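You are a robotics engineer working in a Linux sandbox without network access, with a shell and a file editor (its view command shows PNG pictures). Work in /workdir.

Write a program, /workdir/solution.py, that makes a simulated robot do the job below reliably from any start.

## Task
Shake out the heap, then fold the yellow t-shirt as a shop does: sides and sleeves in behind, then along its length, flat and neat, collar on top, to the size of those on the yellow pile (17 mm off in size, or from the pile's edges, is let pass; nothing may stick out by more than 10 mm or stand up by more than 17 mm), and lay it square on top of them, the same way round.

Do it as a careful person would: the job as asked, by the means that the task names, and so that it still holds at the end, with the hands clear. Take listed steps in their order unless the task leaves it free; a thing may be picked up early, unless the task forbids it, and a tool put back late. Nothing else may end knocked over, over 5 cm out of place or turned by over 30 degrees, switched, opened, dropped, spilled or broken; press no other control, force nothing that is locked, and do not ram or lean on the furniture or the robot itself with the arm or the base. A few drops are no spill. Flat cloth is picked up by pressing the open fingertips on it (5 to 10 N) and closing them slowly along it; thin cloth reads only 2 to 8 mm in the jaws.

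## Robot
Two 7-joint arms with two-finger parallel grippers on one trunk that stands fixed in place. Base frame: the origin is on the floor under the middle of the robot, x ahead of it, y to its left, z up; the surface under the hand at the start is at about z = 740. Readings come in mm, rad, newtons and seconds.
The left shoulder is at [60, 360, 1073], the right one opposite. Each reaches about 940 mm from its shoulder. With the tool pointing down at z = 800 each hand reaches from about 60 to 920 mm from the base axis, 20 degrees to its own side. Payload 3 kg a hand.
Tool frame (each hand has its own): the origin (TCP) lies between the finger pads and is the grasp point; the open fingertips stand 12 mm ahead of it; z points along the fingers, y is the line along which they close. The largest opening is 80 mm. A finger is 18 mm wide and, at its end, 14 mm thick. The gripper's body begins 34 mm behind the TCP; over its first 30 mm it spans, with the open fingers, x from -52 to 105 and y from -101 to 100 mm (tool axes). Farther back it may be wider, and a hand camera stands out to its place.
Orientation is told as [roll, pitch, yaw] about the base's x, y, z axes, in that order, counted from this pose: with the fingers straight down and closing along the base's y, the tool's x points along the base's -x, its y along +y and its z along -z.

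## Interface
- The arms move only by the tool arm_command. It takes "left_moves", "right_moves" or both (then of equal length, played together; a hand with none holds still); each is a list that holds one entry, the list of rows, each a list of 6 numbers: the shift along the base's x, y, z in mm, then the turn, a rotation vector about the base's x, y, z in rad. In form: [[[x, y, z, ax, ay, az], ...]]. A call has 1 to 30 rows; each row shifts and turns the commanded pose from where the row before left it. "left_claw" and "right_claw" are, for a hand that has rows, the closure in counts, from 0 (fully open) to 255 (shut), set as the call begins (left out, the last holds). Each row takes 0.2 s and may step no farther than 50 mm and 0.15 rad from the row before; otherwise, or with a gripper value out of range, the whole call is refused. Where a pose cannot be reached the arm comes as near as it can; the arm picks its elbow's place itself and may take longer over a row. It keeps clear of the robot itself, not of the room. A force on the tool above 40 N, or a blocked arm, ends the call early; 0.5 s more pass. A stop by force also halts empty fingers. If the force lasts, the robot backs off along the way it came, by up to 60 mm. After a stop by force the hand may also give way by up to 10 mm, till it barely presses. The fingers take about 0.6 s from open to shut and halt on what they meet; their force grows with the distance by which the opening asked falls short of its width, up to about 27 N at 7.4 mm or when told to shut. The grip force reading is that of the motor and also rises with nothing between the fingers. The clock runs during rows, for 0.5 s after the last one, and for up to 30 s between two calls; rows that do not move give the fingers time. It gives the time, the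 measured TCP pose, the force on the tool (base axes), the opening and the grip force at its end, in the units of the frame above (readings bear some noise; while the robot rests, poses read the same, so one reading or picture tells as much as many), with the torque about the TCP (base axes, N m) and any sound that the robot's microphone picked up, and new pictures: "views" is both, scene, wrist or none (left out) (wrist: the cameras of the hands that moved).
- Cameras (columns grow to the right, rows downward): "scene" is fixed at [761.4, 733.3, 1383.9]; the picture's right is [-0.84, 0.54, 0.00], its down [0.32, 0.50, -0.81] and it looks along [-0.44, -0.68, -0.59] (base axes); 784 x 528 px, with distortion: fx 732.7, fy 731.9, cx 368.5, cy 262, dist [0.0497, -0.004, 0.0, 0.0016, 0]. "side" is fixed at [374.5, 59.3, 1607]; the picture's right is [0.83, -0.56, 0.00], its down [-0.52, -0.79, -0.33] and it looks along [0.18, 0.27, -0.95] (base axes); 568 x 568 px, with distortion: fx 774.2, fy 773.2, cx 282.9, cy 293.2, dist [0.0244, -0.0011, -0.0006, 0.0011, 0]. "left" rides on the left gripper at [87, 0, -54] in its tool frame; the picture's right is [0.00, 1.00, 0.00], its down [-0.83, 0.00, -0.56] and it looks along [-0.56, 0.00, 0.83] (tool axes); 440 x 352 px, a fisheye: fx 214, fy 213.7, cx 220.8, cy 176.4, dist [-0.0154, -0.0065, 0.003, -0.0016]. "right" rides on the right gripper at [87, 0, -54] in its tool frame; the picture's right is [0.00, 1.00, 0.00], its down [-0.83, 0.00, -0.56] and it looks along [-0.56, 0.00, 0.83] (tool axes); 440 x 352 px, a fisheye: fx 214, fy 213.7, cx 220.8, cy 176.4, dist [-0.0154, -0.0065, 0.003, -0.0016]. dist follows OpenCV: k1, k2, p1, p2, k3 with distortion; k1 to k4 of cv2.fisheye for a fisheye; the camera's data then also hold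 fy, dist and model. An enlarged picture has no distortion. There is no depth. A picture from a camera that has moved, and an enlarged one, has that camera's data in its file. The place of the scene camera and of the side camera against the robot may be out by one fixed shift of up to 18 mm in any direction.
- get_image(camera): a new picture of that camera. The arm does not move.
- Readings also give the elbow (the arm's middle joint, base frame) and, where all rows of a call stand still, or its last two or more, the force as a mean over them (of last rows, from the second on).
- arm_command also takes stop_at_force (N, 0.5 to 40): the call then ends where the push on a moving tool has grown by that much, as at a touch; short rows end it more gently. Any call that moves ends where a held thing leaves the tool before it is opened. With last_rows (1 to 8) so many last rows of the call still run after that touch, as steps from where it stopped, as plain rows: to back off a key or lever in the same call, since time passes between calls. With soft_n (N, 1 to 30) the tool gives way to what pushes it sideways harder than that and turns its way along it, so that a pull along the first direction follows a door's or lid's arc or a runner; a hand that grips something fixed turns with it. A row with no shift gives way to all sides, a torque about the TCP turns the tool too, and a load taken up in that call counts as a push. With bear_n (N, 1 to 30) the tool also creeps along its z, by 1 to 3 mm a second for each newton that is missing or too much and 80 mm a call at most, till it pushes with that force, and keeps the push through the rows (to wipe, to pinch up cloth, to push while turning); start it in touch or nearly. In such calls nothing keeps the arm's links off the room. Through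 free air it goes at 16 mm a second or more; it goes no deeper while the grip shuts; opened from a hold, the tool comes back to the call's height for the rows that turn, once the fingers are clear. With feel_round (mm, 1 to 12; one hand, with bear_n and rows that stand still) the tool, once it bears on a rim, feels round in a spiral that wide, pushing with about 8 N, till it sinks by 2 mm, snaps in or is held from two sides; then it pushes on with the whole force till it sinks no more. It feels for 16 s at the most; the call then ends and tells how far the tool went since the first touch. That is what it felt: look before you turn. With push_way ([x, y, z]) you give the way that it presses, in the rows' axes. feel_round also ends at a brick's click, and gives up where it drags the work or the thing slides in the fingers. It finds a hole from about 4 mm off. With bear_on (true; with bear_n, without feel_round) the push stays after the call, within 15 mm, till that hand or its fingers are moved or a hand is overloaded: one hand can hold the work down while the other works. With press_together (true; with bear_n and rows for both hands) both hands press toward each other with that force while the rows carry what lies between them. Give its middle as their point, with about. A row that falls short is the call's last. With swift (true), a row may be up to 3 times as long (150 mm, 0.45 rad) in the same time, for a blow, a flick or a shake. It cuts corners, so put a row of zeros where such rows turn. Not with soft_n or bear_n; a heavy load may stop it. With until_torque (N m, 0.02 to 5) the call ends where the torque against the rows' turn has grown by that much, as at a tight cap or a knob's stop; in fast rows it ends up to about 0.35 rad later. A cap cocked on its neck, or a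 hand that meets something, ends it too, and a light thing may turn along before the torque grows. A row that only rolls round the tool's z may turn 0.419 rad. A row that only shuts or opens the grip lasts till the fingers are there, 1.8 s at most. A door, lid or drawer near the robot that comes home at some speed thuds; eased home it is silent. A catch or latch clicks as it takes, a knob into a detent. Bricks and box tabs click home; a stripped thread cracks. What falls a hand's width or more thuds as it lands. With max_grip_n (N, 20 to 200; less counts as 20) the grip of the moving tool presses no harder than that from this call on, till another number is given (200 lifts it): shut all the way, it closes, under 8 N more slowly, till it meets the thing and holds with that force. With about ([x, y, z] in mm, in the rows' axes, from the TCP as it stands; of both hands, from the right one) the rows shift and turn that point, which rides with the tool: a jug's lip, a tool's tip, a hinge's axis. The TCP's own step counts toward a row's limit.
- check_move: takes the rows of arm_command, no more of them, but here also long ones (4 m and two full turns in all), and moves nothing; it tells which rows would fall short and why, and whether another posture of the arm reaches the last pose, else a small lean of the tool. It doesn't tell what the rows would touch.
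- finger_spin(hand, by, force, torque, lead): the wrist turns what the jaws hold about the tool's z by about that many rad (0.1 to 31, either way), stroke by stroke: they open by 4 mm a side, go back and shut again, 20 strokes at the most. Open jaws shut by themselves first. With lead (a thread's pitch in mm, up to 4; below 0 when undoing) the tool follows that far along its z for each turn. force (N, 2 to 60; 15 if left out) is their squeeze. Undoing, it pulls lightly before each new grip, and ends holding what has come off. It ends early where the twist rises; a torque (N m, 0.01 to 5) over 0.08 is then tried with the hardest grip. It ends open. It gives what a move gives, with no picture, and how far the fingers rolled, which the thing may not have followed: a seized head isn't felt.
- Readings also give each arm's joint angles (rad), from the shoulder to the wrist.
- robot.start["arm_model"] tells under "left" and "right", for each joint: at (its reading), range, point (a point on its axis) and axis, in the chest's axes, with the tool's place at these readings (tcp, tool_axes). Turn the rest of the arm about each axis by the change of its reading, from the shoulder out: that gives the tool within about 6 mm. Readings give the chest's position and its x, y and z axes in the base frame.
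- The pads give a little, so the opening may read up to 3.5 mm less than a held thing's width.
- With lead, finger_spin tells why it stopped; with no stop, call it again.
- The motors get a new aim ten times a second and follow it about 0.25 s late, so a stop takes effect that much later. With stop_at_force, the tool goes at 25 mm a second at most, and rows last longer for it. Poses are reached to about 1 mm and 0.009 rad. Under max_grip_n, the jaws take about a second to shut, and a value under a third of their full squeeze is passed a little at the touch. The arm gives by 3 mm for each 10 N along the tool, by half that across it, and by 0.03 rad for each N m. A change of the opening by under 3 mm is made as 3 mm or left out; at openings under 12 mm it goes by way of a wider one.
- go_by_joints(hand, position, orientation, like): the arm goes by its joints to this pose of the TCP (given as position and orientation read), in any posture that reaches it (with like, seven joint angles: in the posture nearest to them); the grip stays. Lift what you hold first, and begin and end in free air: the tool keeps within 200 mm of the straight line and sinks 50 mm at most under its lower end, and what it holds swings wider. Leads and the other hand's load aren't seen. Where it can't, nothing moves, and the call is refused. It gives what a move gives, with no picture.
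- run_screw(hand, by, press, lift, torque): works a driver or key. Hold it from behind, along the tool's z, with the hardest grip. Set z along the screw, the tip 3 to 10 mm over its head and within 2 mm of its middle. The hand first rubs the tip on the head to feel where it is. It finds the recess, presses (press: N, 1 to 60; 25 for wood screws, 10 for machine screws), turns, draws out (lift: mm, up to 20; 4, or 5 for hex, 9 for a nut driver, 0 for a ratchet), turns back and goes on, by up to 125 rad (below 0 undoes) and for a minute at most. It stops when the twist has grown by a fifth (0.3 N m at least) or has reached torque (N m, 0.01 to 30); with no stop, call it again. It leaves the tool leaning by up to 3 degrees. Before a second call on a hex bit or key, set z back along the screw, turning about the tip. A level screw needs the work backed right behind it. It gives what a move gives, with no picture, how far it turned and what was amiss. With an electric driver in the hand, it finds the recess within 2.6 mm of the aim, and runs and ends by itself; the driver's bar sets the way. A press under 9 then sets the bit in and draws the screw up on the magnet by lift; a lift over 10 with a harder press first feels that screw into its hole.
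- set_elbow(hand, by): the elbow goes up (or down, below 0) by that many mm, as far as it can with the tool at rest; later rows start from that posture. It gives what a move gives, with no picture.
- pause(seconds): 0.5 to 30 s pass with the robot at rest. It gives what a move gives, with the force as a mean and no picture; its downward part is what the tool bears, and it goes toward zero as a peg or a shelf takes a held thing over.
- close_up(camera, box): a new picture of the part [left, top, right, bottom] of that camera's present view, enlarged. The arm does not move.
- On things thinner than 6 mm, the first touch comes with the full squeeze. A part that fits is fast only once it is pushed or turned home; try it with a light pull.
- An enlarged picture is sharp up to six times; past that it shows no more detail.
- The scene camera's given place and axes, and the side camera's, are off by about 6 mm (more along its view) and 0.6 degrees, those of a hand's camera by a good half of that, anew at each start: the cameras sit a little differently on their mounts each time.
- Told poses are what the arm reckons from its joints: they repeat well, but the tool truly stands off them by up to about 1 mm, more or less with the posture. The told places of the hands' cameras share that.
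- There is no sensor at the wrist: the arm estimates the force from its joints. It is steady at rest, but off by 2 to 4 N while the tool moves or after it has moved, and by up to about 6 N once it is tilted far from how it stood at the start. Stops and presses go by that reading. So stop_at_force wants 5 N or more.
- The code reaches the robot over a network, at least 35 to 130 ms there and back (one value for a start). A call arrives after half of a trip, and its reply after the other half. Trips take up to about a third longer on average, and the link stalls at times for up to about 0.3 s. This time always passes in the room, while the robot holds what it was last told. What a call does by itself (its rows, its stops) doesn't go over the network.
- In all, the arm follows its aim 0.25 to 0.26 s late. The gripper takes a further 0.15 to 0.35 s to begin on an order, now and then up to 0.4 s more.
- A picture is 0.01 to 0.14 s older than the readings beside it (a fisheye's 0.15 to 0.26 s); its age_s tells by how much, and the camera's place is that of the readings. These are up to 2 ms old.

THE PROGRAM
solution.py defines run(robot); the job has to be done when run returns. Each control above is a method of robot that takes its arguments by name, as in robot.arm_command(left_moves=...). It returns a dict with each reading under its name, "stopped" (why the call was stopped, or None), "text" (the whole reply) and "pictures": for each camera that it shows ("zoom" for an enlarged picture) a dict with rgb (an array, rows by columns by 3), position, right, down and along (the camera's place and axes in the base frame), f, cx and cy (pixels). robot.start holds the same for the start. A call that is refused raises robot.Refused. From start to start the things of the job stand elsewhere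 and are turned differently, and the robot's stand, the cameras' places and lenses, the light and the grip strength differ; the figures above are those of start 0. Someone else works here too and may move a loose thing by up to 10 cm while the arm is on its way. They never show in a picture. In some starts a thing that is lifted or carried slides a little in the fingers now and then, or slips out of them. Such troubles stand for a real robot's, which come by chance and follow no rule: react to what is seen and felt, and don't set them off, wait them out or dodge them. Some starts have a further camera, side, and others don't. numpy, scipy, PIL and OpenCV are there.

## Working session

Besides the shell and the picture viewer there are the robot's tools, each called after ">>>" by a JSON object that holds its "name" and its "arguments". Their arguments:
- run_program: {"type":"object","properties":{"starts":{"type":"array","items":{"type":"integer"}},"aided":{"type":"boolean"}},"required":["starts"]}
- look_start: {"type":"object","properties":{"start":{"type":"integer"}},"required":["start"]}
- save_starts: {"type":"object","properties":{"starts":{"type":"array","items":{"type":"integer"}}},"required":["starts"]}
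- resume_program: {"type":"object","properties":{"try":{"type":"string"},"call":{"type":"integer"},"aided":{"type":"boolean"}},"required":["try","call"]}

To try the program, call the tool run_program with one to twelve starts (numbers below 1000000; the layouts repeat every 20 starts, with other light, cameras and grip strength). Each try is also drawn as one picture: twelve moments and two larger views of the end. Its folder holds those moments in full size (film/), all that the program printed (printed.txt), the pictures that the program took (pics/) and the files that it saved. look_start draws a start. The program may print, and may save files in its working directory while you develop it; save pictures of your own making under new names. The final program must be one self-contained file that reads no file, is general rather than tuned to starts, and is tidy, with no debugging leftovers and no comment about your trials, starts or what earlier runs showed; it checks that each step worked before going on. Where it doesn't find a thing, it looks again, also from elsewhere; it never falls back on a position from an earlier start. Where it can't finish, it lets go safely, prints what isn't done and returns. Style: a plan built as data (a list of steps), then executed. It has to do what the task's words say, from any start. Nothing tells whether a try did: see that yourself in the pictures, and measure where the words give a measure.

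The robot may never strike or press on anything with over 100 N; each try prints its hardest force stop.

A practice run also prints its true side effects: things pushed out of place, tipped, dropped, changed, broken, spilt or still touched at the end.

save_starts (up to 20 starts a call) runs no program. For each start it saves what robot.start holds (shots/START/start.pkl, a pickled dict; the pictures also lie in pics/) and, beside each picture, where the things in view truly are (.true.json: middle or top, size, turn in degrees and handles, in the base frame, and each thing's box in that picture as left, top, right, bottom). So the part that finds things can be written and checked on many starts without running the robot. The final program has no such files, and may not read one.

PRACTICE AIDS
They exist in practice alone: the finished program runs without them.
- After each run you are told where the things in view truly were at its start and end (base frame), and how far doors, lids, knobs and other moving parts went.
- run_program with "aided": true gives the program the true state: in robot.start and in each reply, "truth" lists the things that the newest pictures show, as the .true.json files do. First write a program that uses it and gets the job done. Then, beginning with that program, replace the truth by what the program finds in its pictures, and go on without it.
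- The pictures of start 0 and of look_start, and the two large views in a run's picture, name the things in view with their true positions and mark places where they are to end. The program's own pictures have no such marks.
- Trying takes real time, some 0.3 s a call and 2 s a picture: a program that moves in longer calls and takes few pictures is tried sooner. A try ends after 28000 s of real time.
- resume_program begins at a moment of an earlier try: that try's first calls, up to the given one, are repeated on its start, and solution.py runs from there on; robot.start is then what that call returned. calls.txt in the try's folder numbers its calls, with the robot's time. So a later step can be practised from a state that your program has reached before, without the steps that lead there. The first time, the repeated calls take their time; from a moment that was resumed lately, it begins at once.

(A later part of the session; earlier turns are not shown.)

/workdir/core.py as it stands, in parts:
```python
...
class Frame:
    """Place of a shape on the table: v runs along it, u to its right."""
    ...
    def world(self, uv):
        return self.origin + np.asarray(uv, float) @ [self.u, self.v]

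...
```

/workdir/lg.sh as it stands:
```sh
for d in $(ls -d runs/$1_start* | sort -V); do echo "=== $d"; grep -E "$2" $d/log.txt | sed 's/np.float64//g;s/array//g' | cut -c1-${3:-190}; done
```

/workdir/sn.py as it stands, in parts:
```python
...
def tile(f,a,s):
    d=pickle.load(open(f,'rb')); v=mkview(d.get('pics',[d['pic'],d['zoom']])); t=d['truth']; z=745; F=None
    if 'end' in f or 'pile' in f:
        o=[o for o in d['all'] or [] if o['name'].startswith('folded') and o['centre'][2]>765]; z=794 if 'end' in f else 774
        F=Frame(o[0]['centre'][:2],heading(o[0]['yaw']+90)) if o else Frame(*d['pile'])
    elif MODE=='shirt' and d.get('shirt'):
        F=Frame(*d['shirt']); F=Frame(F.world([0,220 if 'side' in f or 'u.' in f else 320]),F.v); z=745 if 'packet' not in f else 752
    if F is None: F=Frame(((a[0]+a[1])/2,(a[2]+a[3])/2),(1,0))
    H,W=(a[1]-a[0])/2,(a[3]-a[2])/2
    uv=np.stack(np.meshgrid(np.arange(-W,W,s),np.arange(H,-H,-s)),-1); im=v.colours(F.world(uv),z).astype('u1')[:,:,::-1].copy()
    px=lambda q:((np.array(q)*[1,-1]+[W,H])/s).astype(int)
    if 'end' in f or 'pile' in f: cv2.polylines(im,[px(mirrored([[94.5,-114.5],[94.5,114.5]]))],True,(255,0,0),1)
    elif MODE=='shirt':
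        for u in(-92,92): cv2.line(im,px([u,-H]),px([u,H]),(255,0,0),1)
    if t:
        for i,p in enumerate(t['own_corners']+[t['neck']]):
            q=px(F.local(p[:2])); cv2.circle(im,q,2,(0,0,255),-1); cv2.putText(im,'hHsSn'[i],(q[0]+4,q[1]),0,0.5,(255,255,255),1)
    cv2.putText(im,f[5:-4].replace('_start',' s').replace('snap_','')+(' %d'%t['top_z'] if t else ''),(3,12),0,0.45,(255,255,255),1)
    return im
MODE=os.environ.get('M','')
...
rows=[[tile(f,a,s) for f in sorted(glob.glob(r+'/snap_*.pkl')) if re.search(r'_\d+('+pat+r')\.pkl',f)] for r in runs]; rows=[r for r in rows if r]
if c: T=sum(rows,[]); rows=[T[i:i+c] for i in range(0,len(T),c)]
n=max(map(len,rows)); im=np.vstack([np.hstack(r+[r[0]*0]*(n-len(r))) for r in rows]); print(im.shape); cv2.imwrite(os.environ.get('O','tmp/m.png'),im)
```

>>> {"name": "run_program", "arguments": {"starts": [0,1,7,11,3,4,9,12,13,17,14,19], "aided": true}}

```text
start 0: the program ran to its end; ended at 278 s after 140 calls; force stops 0; side effects: none; picture: runs/023_start0/film.png
truly, at the start (base frame, mm): yellow t-shirt middle [595.0, 261.0, 767.0], its own corners (two of the hem, then the upper outer ends) [[605.0, 256.0, 741.0], [572.0, 305.0, 741.0], [550.0, 339.0, 742.0], [645.0, 184.0, 741.0]], the middle of its top edge [599.0, 369.0, 743.0], 25% lying open; folded yellow t-shirt middle [695.0, 14.0, 771.0], turned -60.0 degrees
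truly, at the end (base frame, mm): yellow t-shirt middle [690.0, 2.0, 800.0], its own corners (two of the hem, then the upper outer ends) [[674.0, 124.0, 773.0], [778.0, -7.0, 793.0], [742.0, 20.0, 787.0], [690.0, 18.0, 804.0]], the middle of its top edge [806.0, 42.0, 783.0], 29% lying open; folded yellow t-shirt middle [695.0, 14.0, 771.0], turned -60.0 degrees; folded yellow t-shirt middle [701.0, 18.0, 750.0], turned -62.0 degrees; hook rail leaflet middle [909.0, -510.0, 973.0], turned -90.0 degrees

start 1: the program ran to its end; ended at 288 s after 138 calls; force stops 0; side effects: none; picture: runs/023_start1/film.png
truly, at the start (base frame, mm): yellow t-shirt middle [599.0, 285.0, 767.0], its own corners (two of the hem, then the upper outer ends) [[604.0, 294.0, 741.0], [554.0, 263.0, 741.0], [519.0, 244.0, 742.0], [679.0, 331.0, 741.0]], the middle of its top edge [492.0, 294.0, 743.0], 24% lying open; folded yellow t-shirt middle [657.0, -64.0, 771.0], turned -93.0 degrees; folded yellow t-shirt middle [667.0, -64.0, 750.0], turned -96.0 degrees
truly, at the end (base frame, mm): yellow t-shirt middle [450.0, 407.0, 756.0], its own corners (two of the hem, then the upper outer ends) [[356.0, 451.0, 744.0], [395.0, 394.0, 749.0], [430.0, 367.0, 764.0], [461.0, 434.0, 758.0]], the middle of its top edge [344.0, 455.0, 742.0], 28% lying open; folded yellow t-shirt middle [657.0, -64.0, 771.0], turned -93.0 degrees; folded yellow t-shirt middle [667.0, -64.0, 750.0], turned -96.0 degrees

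start 7: the program ran to its end; ended at 281 s after 130 calls; force stops 0; side effects: child tee is still touched; picture: runs/023_start7/film.png
truly, at the start (base frame, mm): yellow t-shirt middle [575.0, 272.0, 768.0], its own corners (two of the hem, then the upper outer ends) [[513.0, 249.0, 742.0], [589.0, 197.0, 742.0], [629.0, 193.0, 741.0], [490.0, 312.0, 741.0]], the middle of its top edge [667.0, 315.0, 742.0], 20% lying open; folded yellow t-shirt middle [689.0, -18.0, 771.0], turned -100.0 degrees; folded yellow t-shirt middle [699.0, -21.0, 750.0], turned -103.0 degrees
truly, at the end (base frame, mm): yellow t-shirt middle [573.0, 345.0, 1005.0], its own corners (two of the hem, then the upper outer ends) [[691.0, 474.0, 857.0], [576.0, 330.0, 761.0], [479.0, 209.0, 956.0], [628.0, 482.0, 1061.0]], the middle of its top edge [490.0, 252.0, 1108.0], 15% lying open

start 11: the program ran to its end; ended at 271 s after 136 calls; force stops 0; side effects: child tee is still touched; picture: runs/023_start11/film.png
truly, at the start (base frame, mm): yellow t-shirt middle [568.0, 278.0, 767.0], its own corners (two of the hem, then the upper outer ends) [[558.0, 275.0, 741.0], [615.0, 262.0, 741.0], [654.0, 252.0, 742.0], [479.0, 301.0, 741.0]], the middle of its top edge [639.0, 197.0, 743.0], 25% lying open; folded yellow t-shirt middle [702.0, -45.0, 771.0], turned -83.0 degrees
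truly, at the end (base frame, mm): yellow t-shirt middle [757.0, 53.0, 940.0], its own corners (two of the hem, then the upper outer ends) [[747.0, 91.0, 853.0], [746.0, 51.0, 838.0], [765.0, 50.0, 912.0], [767.0, 72.0, 927.0]], the middle of its top edge [769.0, 35.0, 810.0], 10% lying open; folded yellow t-shirt middle [702.0, -45.0, 771.0], turned -83.0 degrees; folded yellow t-shirt middle [714.0, -36.0, 750.0], turned -86.0 degrees

start 3: the program ran to its end; ended at 273 s after 130 calls; force stops 0; side effects: child tee is still touched; picture: runs/023_start3/film.png
truly, at the start (base frame, mm): yellow t-shirt middle [596.0, 288.0, 767.0], its own corners (two of the hem, then the upper outer ends) [[599.0, 298.0, 741.0], [558.0, 255.0, 741.0], [530.0, 227.0, 742.0], [661.0, 353.0, 741.0]], the middle of its top edge [490.0, 268.0, 743.0], 25% lying open; folded yellow t-shirt middle [568.0, -47.0, 771.0], turned -83.0 degrees; folded yellow t-shirt middle [580.0, -38.0, 750.0], turned -86.0 degrees
truly, at the end (base frame, mm): yellow t-shirt middle [555.0, -44.0, 798.0], its own corners (two of the hem, then the upper outer ends) [[637.0, 13.0, 792.0], [637.0, -73.0, 785.0], [582.0, -82.0, 802.0], [570.0, -19.0, 797.0]], the middle of its top edge [665.0, -12.0, 783.0], 25% lying open; folded yellow t-shirt middle [568.0, -47.0, 771.0], turned -83.0 degrees; folded yellow t-shirt middle [580.0, -38.0, 750.0], turned -86.0 degrees

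start 4: the program ran to its end; ended at 284 s after 138 calls; force stops 0; side effects: none; picture: runs/023_start4/film.png
truly, at the start (base frame, mm): yellow t-shirt middle [586.0, 258.0, 767.0], its own corners (two of the hem, then the upper outer ends) [[592.0, 249.0, 741.0], [590.0, 308.0, 741.0], [590.0, 348.0, 742.0], [587.0, 166.0, 741.0]], the middle of its top edge [647.0, 347.0, 743.0], 24% lying open; folded yellow t-shirt middle [569.0, -55.0, 771.0], turned -77.0 degrees; folded yellow t-shirt middle [579.0, -43.0, 750.0], turned -79.0 degrees
truly, at the end (base frame, mm): yellow t-shirt middle [445.0, 416.0, 757.0], its own corners (two of the hem, then the upper outer ends) [[449.0, 466.0, 749.0], [374.0, 460.0, 744.0], [422.0, 416.0, 765.0], [480.0, 435.0, 749.0]], the middle of its top edge [354.0, 474.0, 742.0], 24% lying open; folded yellow t-shirt middle [569.0, -55.0, 771.0], turned -77.0 degrees; folded yellow t-shirt middle [579.0, -43.0, 750.0], turned -79.0 degrees

start 9: the program ran to its end; ended at 311 s after 143 calls; force stops 0; side effects: child tee is still touched; picture: runs/023_start9/film.png
truly, at the start (base frame, mm): yellow t-shirt middle [583.0, 286.0, 768.0], its own corners (two of the hem, then the upper outer ends) [[567.0, 349.0, 742.0], [507.0, 280.0, 742.0], [499.0, 240.0, 741.0], [632.0, 365.0, 741.0]], the middle of its top edge [616.0, 189.0, 742.0], 20% lying open; folded yellow t-shirt middle [607.0, -16.0, 771.0], turned -64.0 degrees; folded yellow t-shirt middle [614.0, -10.0, 750.0], turned -66.0 degrees
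truly, at the end (base frame, mm): yellow t-shirt middle [491.0, 400.0, 749.0], its own corners (two of the hem, then the upper outer ends) [[686.0, 305.0, 762.0], [574.0, 195.0, 750.0], [424.0, 395.0, 758.0], [386.0, 454.0, 751.0]], the middle of its top edge [319.0, 497.0, 742.0], 53% lying open; folded yellow t-shirt middle [614.0, -10.0, 750.0], turned -66.0 degrees; folded yellow t-shirt middle [607.0, -16.0, 771.0], turned -64.0 degrees

start 12: the program ran to its end; ended at 298 s after 139 calls; force stops 0; side effects: child tee is still touched; picture: runs/023_start12/film.png
truly, at the start (base frame, mm): yellow t-shirt middle [568.0, 277.0, 767.0], its own corners (two of the hem, then the upper outer ends) [[558.0, 274.0, 741.0], [616.0, 264.0, 741.0], [655.0, 255.0, 742.0], [478.0, 296.0, 741.0]], the middle of its top edge [643.0, 200.0, 743.0], 24% lying open; folded yellow t-shirt middle [710.0, -38.0, 771.0], turned -66.0 degrees
truly, at the end (base frame, mm): yellow t-shirt middle [562.0, 350.0, 1005.0], its own corners (two of the hem, then the upper outer ends) [[627.0, 487.0, 821.0], [461.0, 227.0, 795.0], [464.0, 172.0, 1122.0], [676.0, 514.0, 1110.0]], the middle of its top edge [609.0, 358.0, 1041.0], 20% lying open

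start 13: the program ran to its end; ended at 309 s after 159 calls; force stops 0; side effects: child tee is still touched; picture: runs/023_start13/film.png
truly, at the start (base frame, mm): yellow t-shirt middle [597.0, 287.0, 767.0], its own corners (two of the hem, then the upper outer ends) [[601.0, 297.0, 741.0], [557.0, 258.0, 741.0], [525.0, 233.0, 742.0], [669.0, 345.0, 741.0]], the middle of its top edge [490.0, 279.0, 743.0], 25% lying open; folded yellow t-shirt middle [648.0, -12.0, 771.0], turned -102.0 degrees; folded yellow t-shirt middle [658.0, -13.0, 750.0], turned -105.0 degrees
truly, at the end (base frame, mm): yellow t-shirt middle [641.0, -12.0, 795.0], its own corners (two of the hem, then the upper outer ends) [[739.0, 29.0, 783.0], [715.0, -55.0, 783.0], [647.0, -48.0, 790.0], [651.0, 30.0, 799.0]], the middle of its top edge [743.0, -29.0, 783.0], 25% lying open; folded yellow t-shirt middle [648.0, -12.0, 771.0], turned -102.0 degrees; folded yellow t-shirt middle [658.0, -13.0, 750.0], turned -105.0 degrees

start 17: the program ran to its end; ended at 301 s after 150 calls; force stops 0; side effects: child tee is still touched; picture: runs/023_start17/film.png
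truly, at the start (base frame, mm): yellow t-shirt middle [576.0, 269.0, 768.0], its own corners (two of the hem, then the upper outer ends) [[527.0, 225.0, 742.0], [616.0, 203.0, 742.0], [655.0, 214.0, 741.0], [483.0, 275.0, 741.0]], the middle of its top edge [648.0, 342.0, 742.0], 20% lying open; folded yellow t-shirt middle [654.0, -49.0, 771.0], turned -77.0 degrees; folded yellow t-shirt middle [665.0, -37.0, 750.0], turned -80.0 degrees
truly, at the end (base frame, mm): yellow t-shirt middle [729.0, 48.0, 937.0], its own corners (two of the hem, then the upper outer ends) [[715.0, 99.0, 829.0], [728.0, 12.0, 826.0], [730.0, 64.0, 935.0], [715.0, 121.0, 958.0]], the middle of its top edge [741.0, 54.0, 828.0], 8% lying open; folded yellow t-shirt middle [654.0, -49.0, 771.0], turned -77.0 degrees; folded yellow t-shirt middle [665.0, -37.0, 750.0], turned -80.0 degrees

start 14: the program ran to its end; ended at 281 s after 138 calls; force stops 0; side effects: child tee is still touched; picture: runs/023_start14/film.png
truly, at the start (base frame, mm): yellow t-shirt middle [575.0, 288.0, 767.0], its own corners (two of the hem, then the upper outer ends) [[565.0, 293.0, 741.0], [599.0, 245.0, 741.0], [621.0, 212.0, 742.0], [523.0, 365.0, 741.0]], the middle of its top edge [573.0, 181.0, 743.0], 24% lying open; folded yellow t-shirt middle [633.0, -37.0, 771.0], turned -83.0 degrees; folded yellow t-shirt middle [644.0, -27.0, 750.0], turned -86.0 degrees
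truly, at the end (base frame, mm): yellow t-shirt middle [710.0, 41.0, 938.0], its own corners (two of the hem, then the upper outer ends) [[699.0, 90.0, 829.0], [702.0, 13.0, 845.0], [708.0, 5.0, 938.0], [703.0, 78.0, 939.0]], the middle of its top edge [724.0, 49.0, 820.0], 9% lying open; folded yellow t-shirt middle [633.0, -37.0, 771.0], turned -83.0 degrees; folded yellow t-shirt middle [644.0, -27.0, 750.0], turned -86.0 degrees

start 19: the program ran to its end; ended at 300 s after 149 calls; force stops 0; side effects: child tee is still touched; picture: runs/023_start19/film.png
truly, at the start (base frame, mm): yellow t-shirt middle [594.0, 269.0, 768.0], its own corners (two of the hem, then the upper outer ends) [[654.0, 242.0, 742.0], [638.0, 333.0, 742.0], [612.0, 364.0, 741.0], [626.0, 182.0, 741.0]], the middle of its top edge [499.0, 305.0, 742.0], 20% lying open; folded yellow t-shirt middle [593.0, -8.0, 771.0], turned -74.0 degrees; folded yellow t-shirt middle [603.0, 4.0, 750.0], turned -76.0 degrees
truly, at the end (base frame, mm): yellow t-shirt middle [443.0, 434.0, 751.0], its own corners (two of the hem, then the upper outer ends) [[370.0, 503.0, 744.0], [351.0, 467.0, 744.0], [451.0, 474.0, 759.0], [393.0, 424.0, 752.0]], the middle of its top edge [365.0, 500.0, 742.0], 25% lying open; folded yellow t-shirt middle [603.0, 4.0, 750.0], turned -76.0 degrees; folded yellow t-shirt middle [593.0, -8.0, 771.0], turned -74.0 degrees
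```

```bash
cd /workdir && sh lg.sh 023 'layout|MOVE|Trying|Could|FACE|flat\?|Not done|WALL|Trace|SNAP.*packet|final|TRUE' 130 | sed 's/MOVE \([a-z_]*\).*/\1/' | awk '/^(hang|spread|trail_hem|lay_flat|take_off)$/{printf "%s ",$0;next}{print}'
```

```text
=== runs/023_start0
layout 0 {}
hang spread lay_flat flat? [708.8 264.2] 150 0.64 0.74
trail_hem lay_flat flat? [698.9 264.3] 151 0.91 1.0
FACE False 0.018 truth False
SNAP 13 packet call 128 wall 1880 {'lies_open': 0.28, 'top_z': 807.0}
WALL
=== runs/023_start1
layout 1 {'lay': (16, 16, 45, 46, 10, 16)}
hang spread spread lay_flat trail_hem lay_flat flat? [704.1 266.2] 150 0.85 0.99
FACE False 0.017 truth False
WALL
=== runs/023_start3
layout 3 {'parts': 'sh', 'sv': (295, 320), 'srise': 5, 'hrise': -15, 'shalf': (101, 95)}
hang spread trail_hem lay_flat flat? [694.  272.6] 150 0.93 1.0
FACE False 0.018 truth False
SNAP 12 packet call 115 wall 1815 {'lies_open': 0.25, 'top_z': 791.0}
WALL
=== runs/023_start4
layout 4 {'parts': 'sh', 'sv': (295, 320), 'srise': 5, 'hrise': -15, 'shalf': (101, 95), 'lay': (16, 16, 45, 46, 10, 16)}
hang spread spread lay_flat trail_hem flat? [681.6 285.5] 143 0.73 0.73
lay_flat flat? [708.4 258.3] 150 0.77 0.93
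FACE False 0.018 truth False
WALL
=== runs/023_start7
layout 7 {'hhalf': 64}
hang spread lay_flat trail_hem lay_flat flat? [695.9 272.4] 149 0.96 1.0
FACE True 0.127 truth True
spread Trying again: the hands were stopped on their way
hang lay_flat trail_hem WALL
=== runs/023_start9
layout 9 {'parts': 'sh', 'sv': (295, 320), 'srise': 5, 'hrise': -15, 'shalf': (101, 95), 'hhalf': 76}
hang spread lay_flat trail_hem lay_flat flat? [695.2 275.7] 150 0.91 1.0
FACE True 0.121 truth True
spread flat? [511.1 134. ] 99 1.0 1.0
lay_flat flat? [691.4 283.7] 150 1.0 1.0
FACE False 0.02 truth False
WALL
=== runs/023_start11
layout 11 {'lay': (16, 16, 45, 46, 10, 16), 'hhalf': 64}
hang spread lay_flat trail_hem lay_flat flat? [703.3 256.7] 148 0.82 0.97
FACE False 0.022 truth False
SNAP 13 packet call 128 wall 2106 {'lies_open': 0.26, 'top_z': 798.0}
WALL
=== runs/023_start12
layout 12 {'parts': 'sh', 'sv': (295, 320), 'srise': 5, 'hrise': -15, 'shalf': (101, 95), 'lay': (16, 16, 45, 46, 10, 16), 'hhalf'
hang spread lay_flat flat? [712.  283.6] 150 0.51 0.55
trail_hem lay_flat flat? [702. 263.] 149 0.87 0.99
FACE False 0.016 truth False
Could not fold in the second side and sleeve: a hand could not get to the cloth.
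trail_hem trail_hem trail_hem WALL
=== runs/023_start13
layout 13 {'one': False, 'hhalf': 83}
hang spread trail_hem lay_flat flat? [703.7 274.4] 150 0.98 1.0
FACE False 0.019 truth False
SNAP 12 packet call 117 wall 1516 {'lies_open': 0.27, 'top_z': 784.0}
final [ -94.1 -116.9] [111.5 106.6] sides [95. 92.]
TRUE END corners [[83.0, -106.0], [112.0, 68.0], [-84.0, 98.0], [-82.0, -104.0]] neck [ 0.  96.1] top 817.0 mid z 796.0
Could not check: something sticks out.
take_off WALL
=== runs/023_start14
layout 14 {'parts': 'sh', 'sv': (295, 320), 'srise': 5, 'hrise': -15, 'shalf': (101, 95), 'one': False, 'hhalf': 83}
hang spread lay_flat trail_hem lay_flat flat? [690.9 266.5] 148 0.97 1.0
FACE False 0.017 truth False
SNAP 13 packet call 130 wall 2155 {'lies_open': 0.25, 'top_z': 783.0}
WALL
=== runs/023_start17
layout 17 {'one': False, 'hhalf': 83, 'lay': (16, 16, 45, 46, 10, 16)}
hang spread hang spread trail_hem flat? [695.1 261.8] 148 0.73 0.73
lay_flat flat? [706.6 256.2] 149 0.99 1.0
FACE False 0.019 truth False
SNAP 14 packet call 142 wall 2308 {'lies_open': 0.28, 'top_z': 783.0}
WALL
=== runs/023_start19
layout 19 {'parts': 'sh', 'sv': (295, 320), 'srise': 5, 'hrise': -15, 'shalf': (101, 95), 'one': False, 'hhalf': 83, 'lay': (16, 1
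hang spread hang spread trail_hem flat? [698.8 271.5] 142 0.73 0.73
lay_flat flat? [702.7 267.5] 148 0.91 0.99
FACE False 0.016 truth False
SNAP 14 packet call 142 wall 2346 {'lies_open': 0.26, 'top_z': 782.0}
WALL
```

```bash
cd /workdir && cat > fl.py <<'EOF'
import sys,re
src=open('sn.py').read()
src=src.replace("if c: T=sum","""def seq(r):
    F=sorted(glob.glob(r+'/snap_*.pkl')); K=[i for i,f in enumerate(F) if 'side' in f]; A=int(os.environ.get('A',0))
    S=[i for i in K if i-1 not in K]
    if len(S)<=A: return []
    out=[F[S[A]-1]]
    for f in F[S[A]:]:
        if 'u.' in f: break
        if 'pile' not in f: out.append(f)
    return out
rows=[[tile(f,a,s) for f in seq(r)] for r in runs]; rows=[r for r in rows if r]
if c: T=sum""")
src=src.replace("elif MODE=='shirt' and d.get('shirt'):","elif 'u.' in f and t: h=np.array(t['own_corners'])[:2,:2].mean(0); F=Frame(h,np.array(t['neck'][:2])-h); F=Frame(F.world([0,220]),F.v)\n    elif MODE=='shirt' and d.get('shirt'):")
exec(src)
EOF
M=shirt python3 fl.py 023 0 1.7 side 0,1,7,11,13,17 0 480 0 480; M=shirt O=tmp/m2.png python3 fl.py 023 0 1.7 side 3,4,9,12,14,19 0 480 0 480
```

```text
(1415, 1981, 3)
(1698, 1698, 3)
```

View /workdir/tmp/m.png

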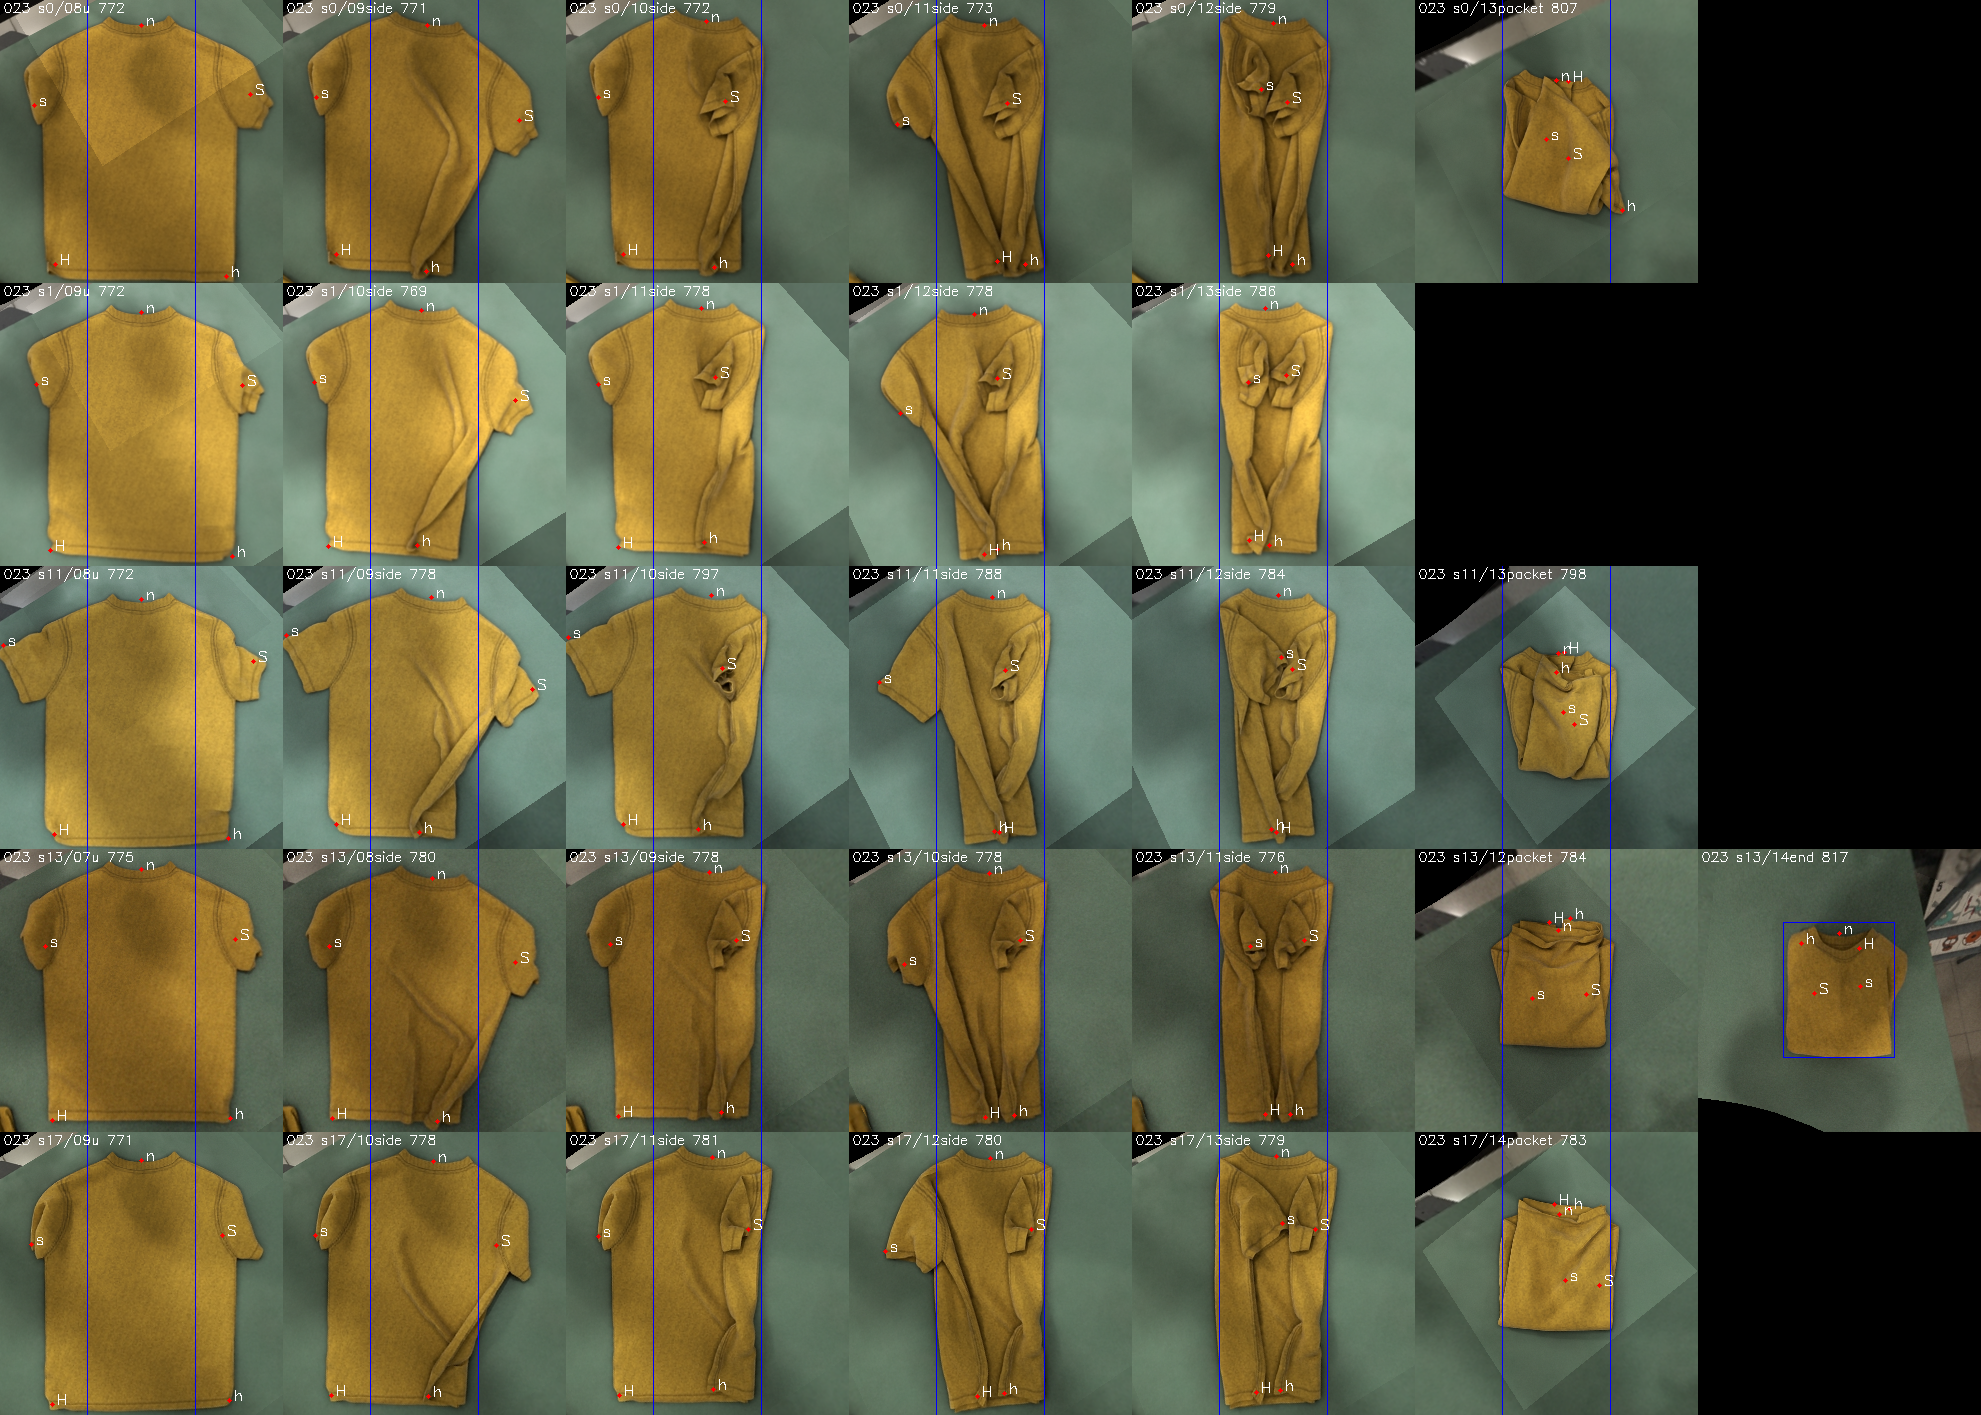

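View /workdir/tmp/m2.png

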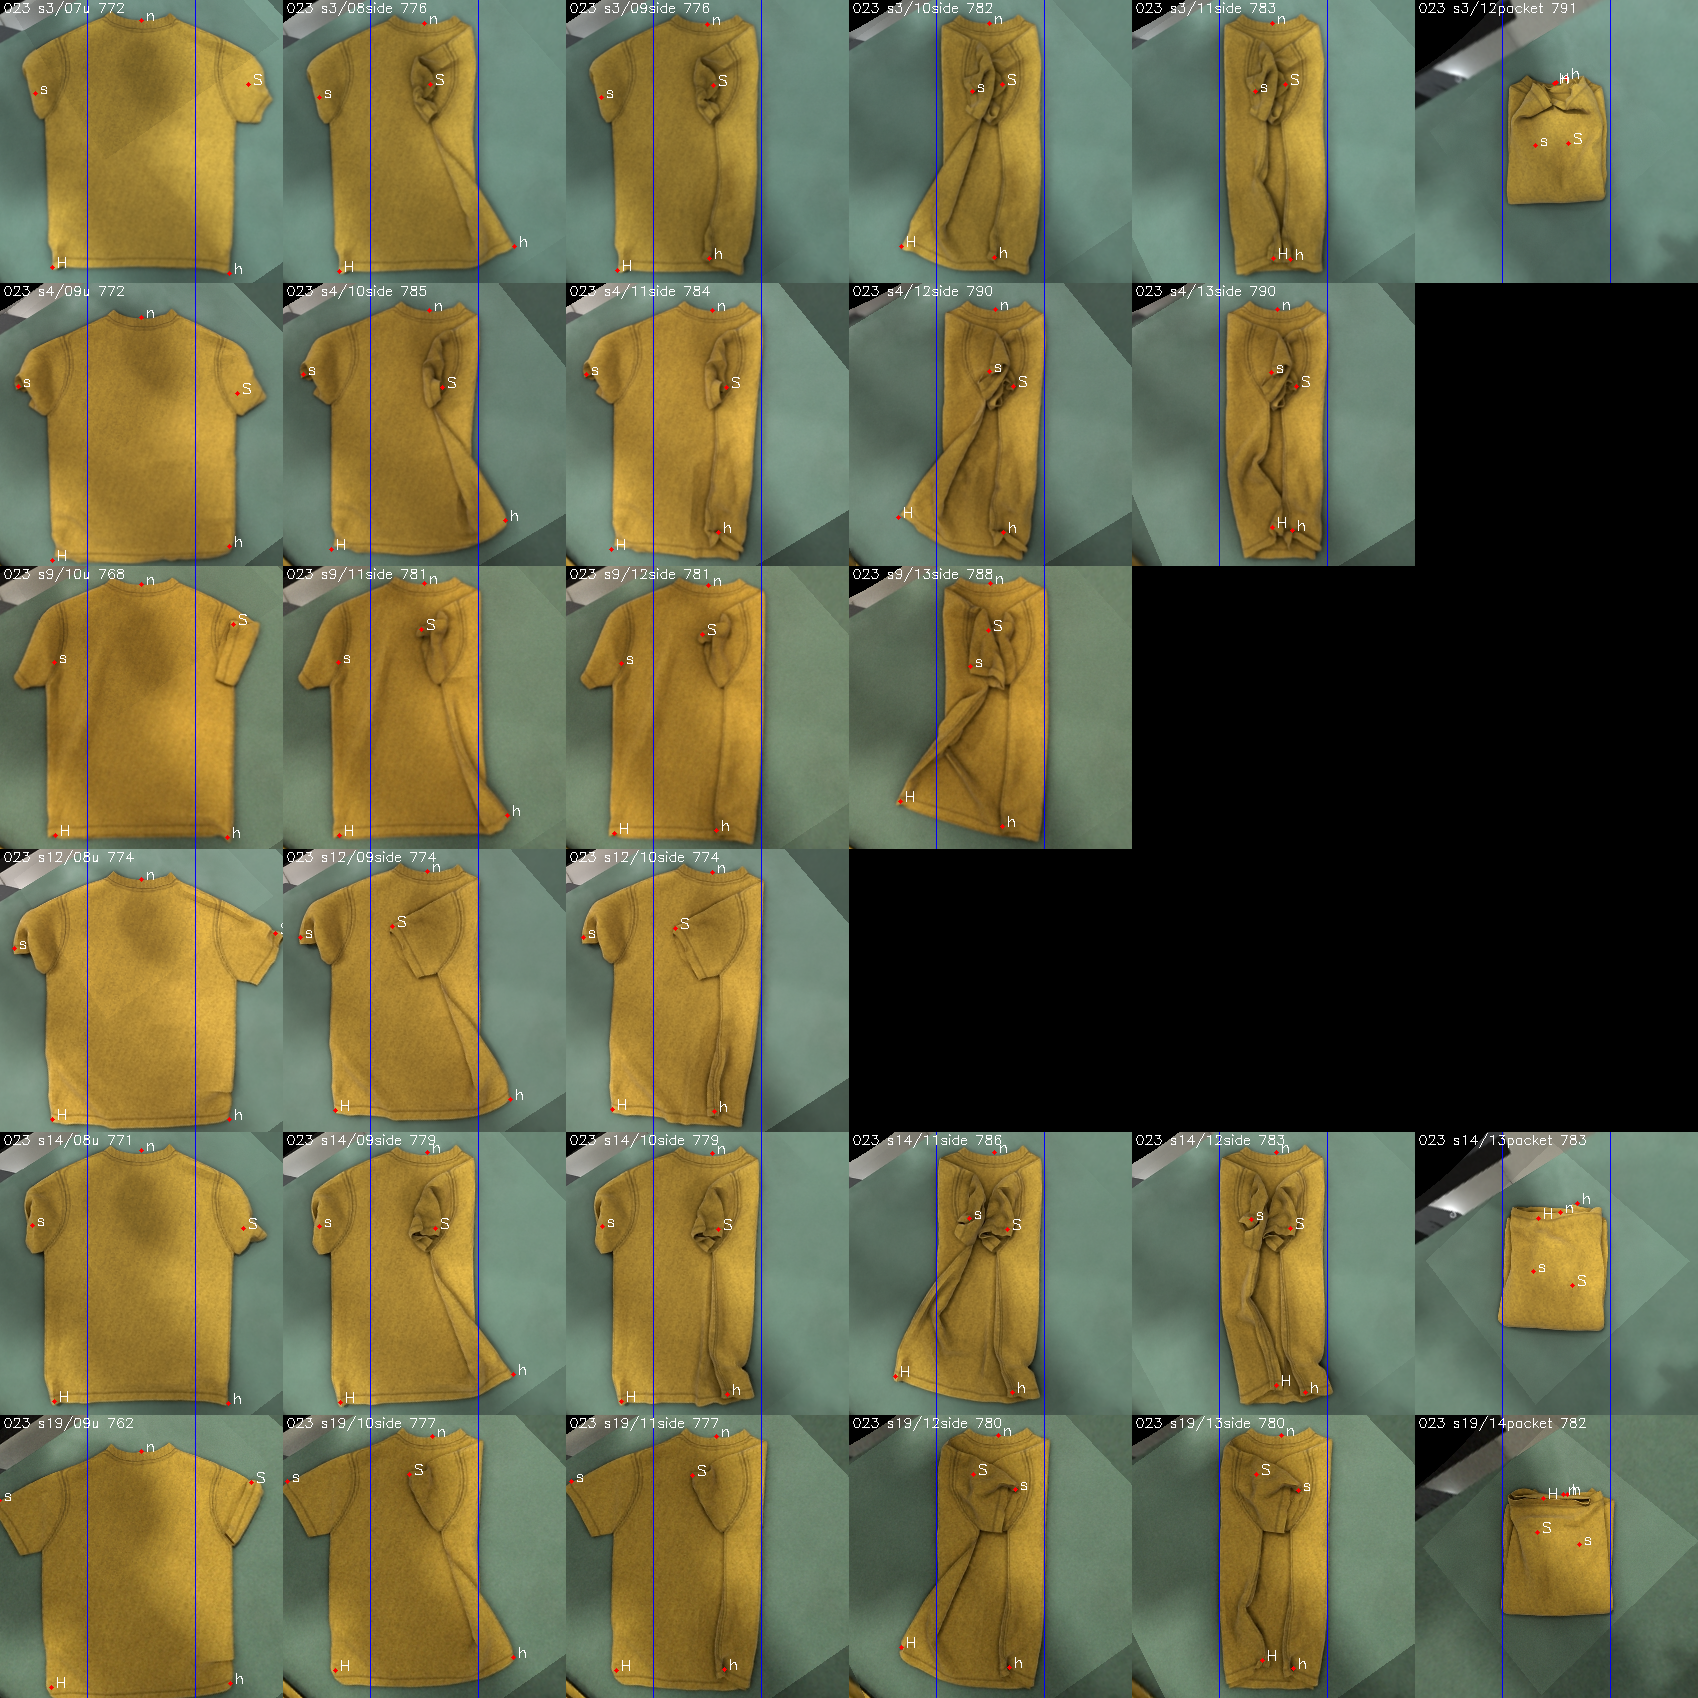

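```bash
cd /workdir && for d in runs/023_start*; do echo $d $(stat -c '%y' $d/log.txt | cut -c12-19) $(stat -c '%y' $d/film.png | cut -c12-19); done; python3 sn.py 023 0 3.2 u 0,1,4,7,9,11,12,14; grep -B8 "Trying again" runs/023_start7/log.txt | cut -c1-260; grep -B4 "Could not" runs/023_start12/log.txt | cut -c1-260; sh lg.sh 023 '^fold|prof|^packet' 200 | grep -A11 -E 'start(3|4|9|14|19)$'
```

```text
runs/023_start0 23:22:57 00:00:00
runs/023_start1 23:23:22 00:00:00
runs/023_start11 23:23:40 00:00:00
runs/023_start12 23:23:21 00:00:00
runs/023_start13 23:25:52 00:00:00
runs/023_start14 23:24:29 00:00:00
runs/023_start17 23:26:46 00:00:00
runs/023_start19 23:24:33 00:00:00
runs/023_start3 23:23:24 00:00:00
runs/023_start4 23:24:09 00:00:00
runs/023_start7 23:24:13 00:00:00
runs/023_start9 23:24:05 00:00:00
(1552, 1917, 3)
MOVE spread [310.3 272.9] [617.6 146. ]
 [80 4s] t=174.2 joints left [282. 301. 890.] elbow [ 147.  400. 1385.] dq 4.08 
 [82 7s] t=180.2  |l [319 286 756] F[1 0 0] o52.0 |r [613 162 755] F[0 0 0] o52.7
 [83 41s] t=185.7  |l [319 286 756] F[1 0 0] o4.8 |r [613 162 755] F[0 0 0] o3.4
 [84 15s] t=187.5 ] left hand out of reach, : row 4 (row 4: joint 5, 6 at its end (1 is at the shoulder); short by 48.0 mm and 0.105 rad)  |l [321 321 885] F[ 1 -1  0] o4.8 |r [575 151 927] F[ 0  2 -2] o3.4
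 [85 6s] t=188.2 ] left hand out of reach, : row 1 (row 1: joint 5, 6 at its end (1 is at the shoulder); short by 22.0 mm and 0.052 rad)  |l [321 323 886] F[ 1 -1  0] o4.8 |r [577 152 927] F[-1  1 -1] o3.4
 [86 6s] t=189.0 ] left hand out of reach, : row 1 (row 1: joint 5, 6 at its end (1 is at the shoulder); short by 19.0 mm and 0.035 rad)  |l [321 325 889] F[1 0 0] o4.8 |r [574 152 927] F[ 2  2 -2] o3.4
 [87 6s] t=189.7 ] left hand out of reach, : row 1 (row 1: joint 5, 6 at its end (1 is at the shoulder); short by 19.0 mm and 0.035 rad)  |l [321 325 889] F[ 1 -1 -1] o4.8 |r [576 152 926] F[0 1 0] o3.4
Trying again: the hands were stopped on their way
SNAP 10 side call 98 wall 1493 {'lies_open': 0.72, 'top_z': 774.0}
prof [69 71 78 84 87 91 92 91 91 92 92] [155 158 159 161 161 159 158 178 213 200 160] moved [ -8.3  -3.5   2.6 426.4]
fold -1 s 205 303 half 93
 [100 2s] t=203.5 stopped in row 3 (left hand): the arm was blocked (arm near the robot's body); the command |l [334 242 810] F[ 2 -1  1] o41.7
Could not fold in the second side and sleeve: a hand could not get to the cloth.
=== runs/023_start3
fold 1 s 212 295 half 101
prof [105 148 129 105  85  84  81  82  84  86  82] [144 153 153 155 157 160 162 184 197 192 150] moved [  0.1  -0.4   1.3 429.6]
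fold 1 h 129 63 half 70
prof [63 74 80 83 85 85 83 83 84 85 80] [146 153 153 154 156 159 162 184 198 191 150] moved [ -4.6  -1.    2.4 429. ]
fold -1 s 190 320 half 99
prof [63 74 80 83 85 85 83 83 84 85 80] [105 149 137 117  93  80  80  81  82  83  83] moved [  0.  -0.  -0. 430.]
fold -1 h 131 63 half 70
prof [72 74 80 83 83 83 82 83 84 85 81] [72 73 79 82 84 84 83 83 83 83 82] moved [  8.2   1.3  -2.6 431.2]
packet in strip frame [-84.7 214.9] [ 84.5 430.8] crease 203 collar 435
packet 169 216 [82. 84. 83. 83. 85. 85. 82. 78.] [84. 83. 82. 81. 81. 81. 81. 80.]
=== runs/023_start4
fold 1 s 196 295 half 101
prof [ 92 134 132 108  84  80  82  85  90  93  92] [154 155 159 159 159 159 159 188 212 189 137] moved [ -0.1  -0.2  -0.1 429.8]
fold 1 h 127 68 half 70
prof [64 68 72 77 78 81 84 86 90 93 91] [155 156 159 158 158 160 159 188 211 190 139] moved [ -3.6  -0.8   1.1 429.2]
fold -1 s 203 303 half 95
prof [63 69 72 78 78 81 84 86 90 92 90] [ 89 127 145 123  91  82  82  80  79  80  78] moved [ -1.    0.2   1.2 430.2]
fold -1 h 139 72 half 70
prof [71 74 73 78 78 79 82 85 89 93 92] [62 67 76 82 84 85 84 82 81 79 77] moved [  9.5  -2.4  -2.8 427.4]
=== runs/023_start7
=== runs/023_start9
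fold 1 s 184 320 half 101
prof [135 139 110 101  98  98  97  96  96  96  97] [159 159 159 159 160 161 161 214 194 178 157] moved [  2.7   1.4  -1.2 431.4]
fold 1 h 129 41 half 76
prof [90 91 94 95 97 98 97 96 97 97 96] [161 160 160 159 159 161 160 211 194 179 158] moved [ -7.7  -2.4   3.3 427.5]
fold -1 s 196 295 half 90
prof [88 91 94 96 97 99 98 97 97 97 96] [ 53 133 150 128  99  82  78  78  80  83  83] moved [ -1.3   0.3   1.6 430.3]
fold -1 h 142 76 half 76
=== runs/023_start11
fold 1 h 143 48 half 64
prof [ 58  59  58  68  91 150 191 177 159 127  89] [142 157 159 158 161 161 197 219 243 195 140] moved [ -6.7  -2.9   4.2 427. ]
fold 1 s 169 280 half 99
--
=== runs/023_start14
fold 1 s 204 295 half 101
prof [104 145 126  99  85  84  83  83  84  87  85] [151 158 158 158 159 160 160 190 191 188 150] moved [  0.   0.  -0. 430.]
fold 1 h 129 65 half 83
prof [84 79 74 79 81 82 82 82 84 87 86] [149 157 158 158 159 160 160 191 192 188 150] moved [ -6.2  -1.3   2.4 428.6]
fold -1 s 184 320 half 98
prof [83 78 75 80 82 83 82 83 84 87 85] [ 99 163 159 145 123  98  92  89  91  91  91] moved [ -1.   -0.    1.5 430. ]
fold -1 h 150 62 half 83
prof [88 83 76 79 81 80 81 81 84 88 87] [68 73 79 87 94 94 94 91 91 90 89] moved [ 11.7   0.5  -3.  430.2]
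packet in strip frame [-95.3 223.2] [ 92.7 435.7] crease 204 collar 436
packet 188 212 [82. 82. 85. 87. 89. 91. 89. 86.] [96. 95. 90. 87. 86. 85. 84. 80.]
=== runs/023_start17
--
=== runs/023_start19
fold 1 s 199 320 half 101
prof [113 150 144 121  95  92  90  93  95  97  98] [156 160 159 164 164 163 162 214 236 213 157] moved [  0.3   0.5  -0.6 430.5]
fold 1 h 140 57 half 83
prof [77 82 88 90 92 93 93 94 96 98 99] [157 161 159 163 163 162 161 213 235 213 157] moved [ -3.3  -2.1   0.8 427.9]
fold -1 s 227 320 half 91
prof [78 83 88 91 92 94 93 93 95 97 98] [104 149 150 128 103  90  92  90  91  91  87] moved [ -1.    0.5   1.  430.5]
fold -1 h 141 63 half 83
prof [79 84 89 91 92 93 93 93 95 97 98] [82 85 88 92 93 93 93 90 91 91 88] moved [ -1.   -0.2   0.8 429.8]
packet in strip frame [-95.2 219. ] [ 95.5 435.7] crease 207 collar 439
packet 191 217 [95. 93. 91. 92. 93. 93. 94. 95.] [95. 94. 92. 92. 93. 93. 93. 86.]
```

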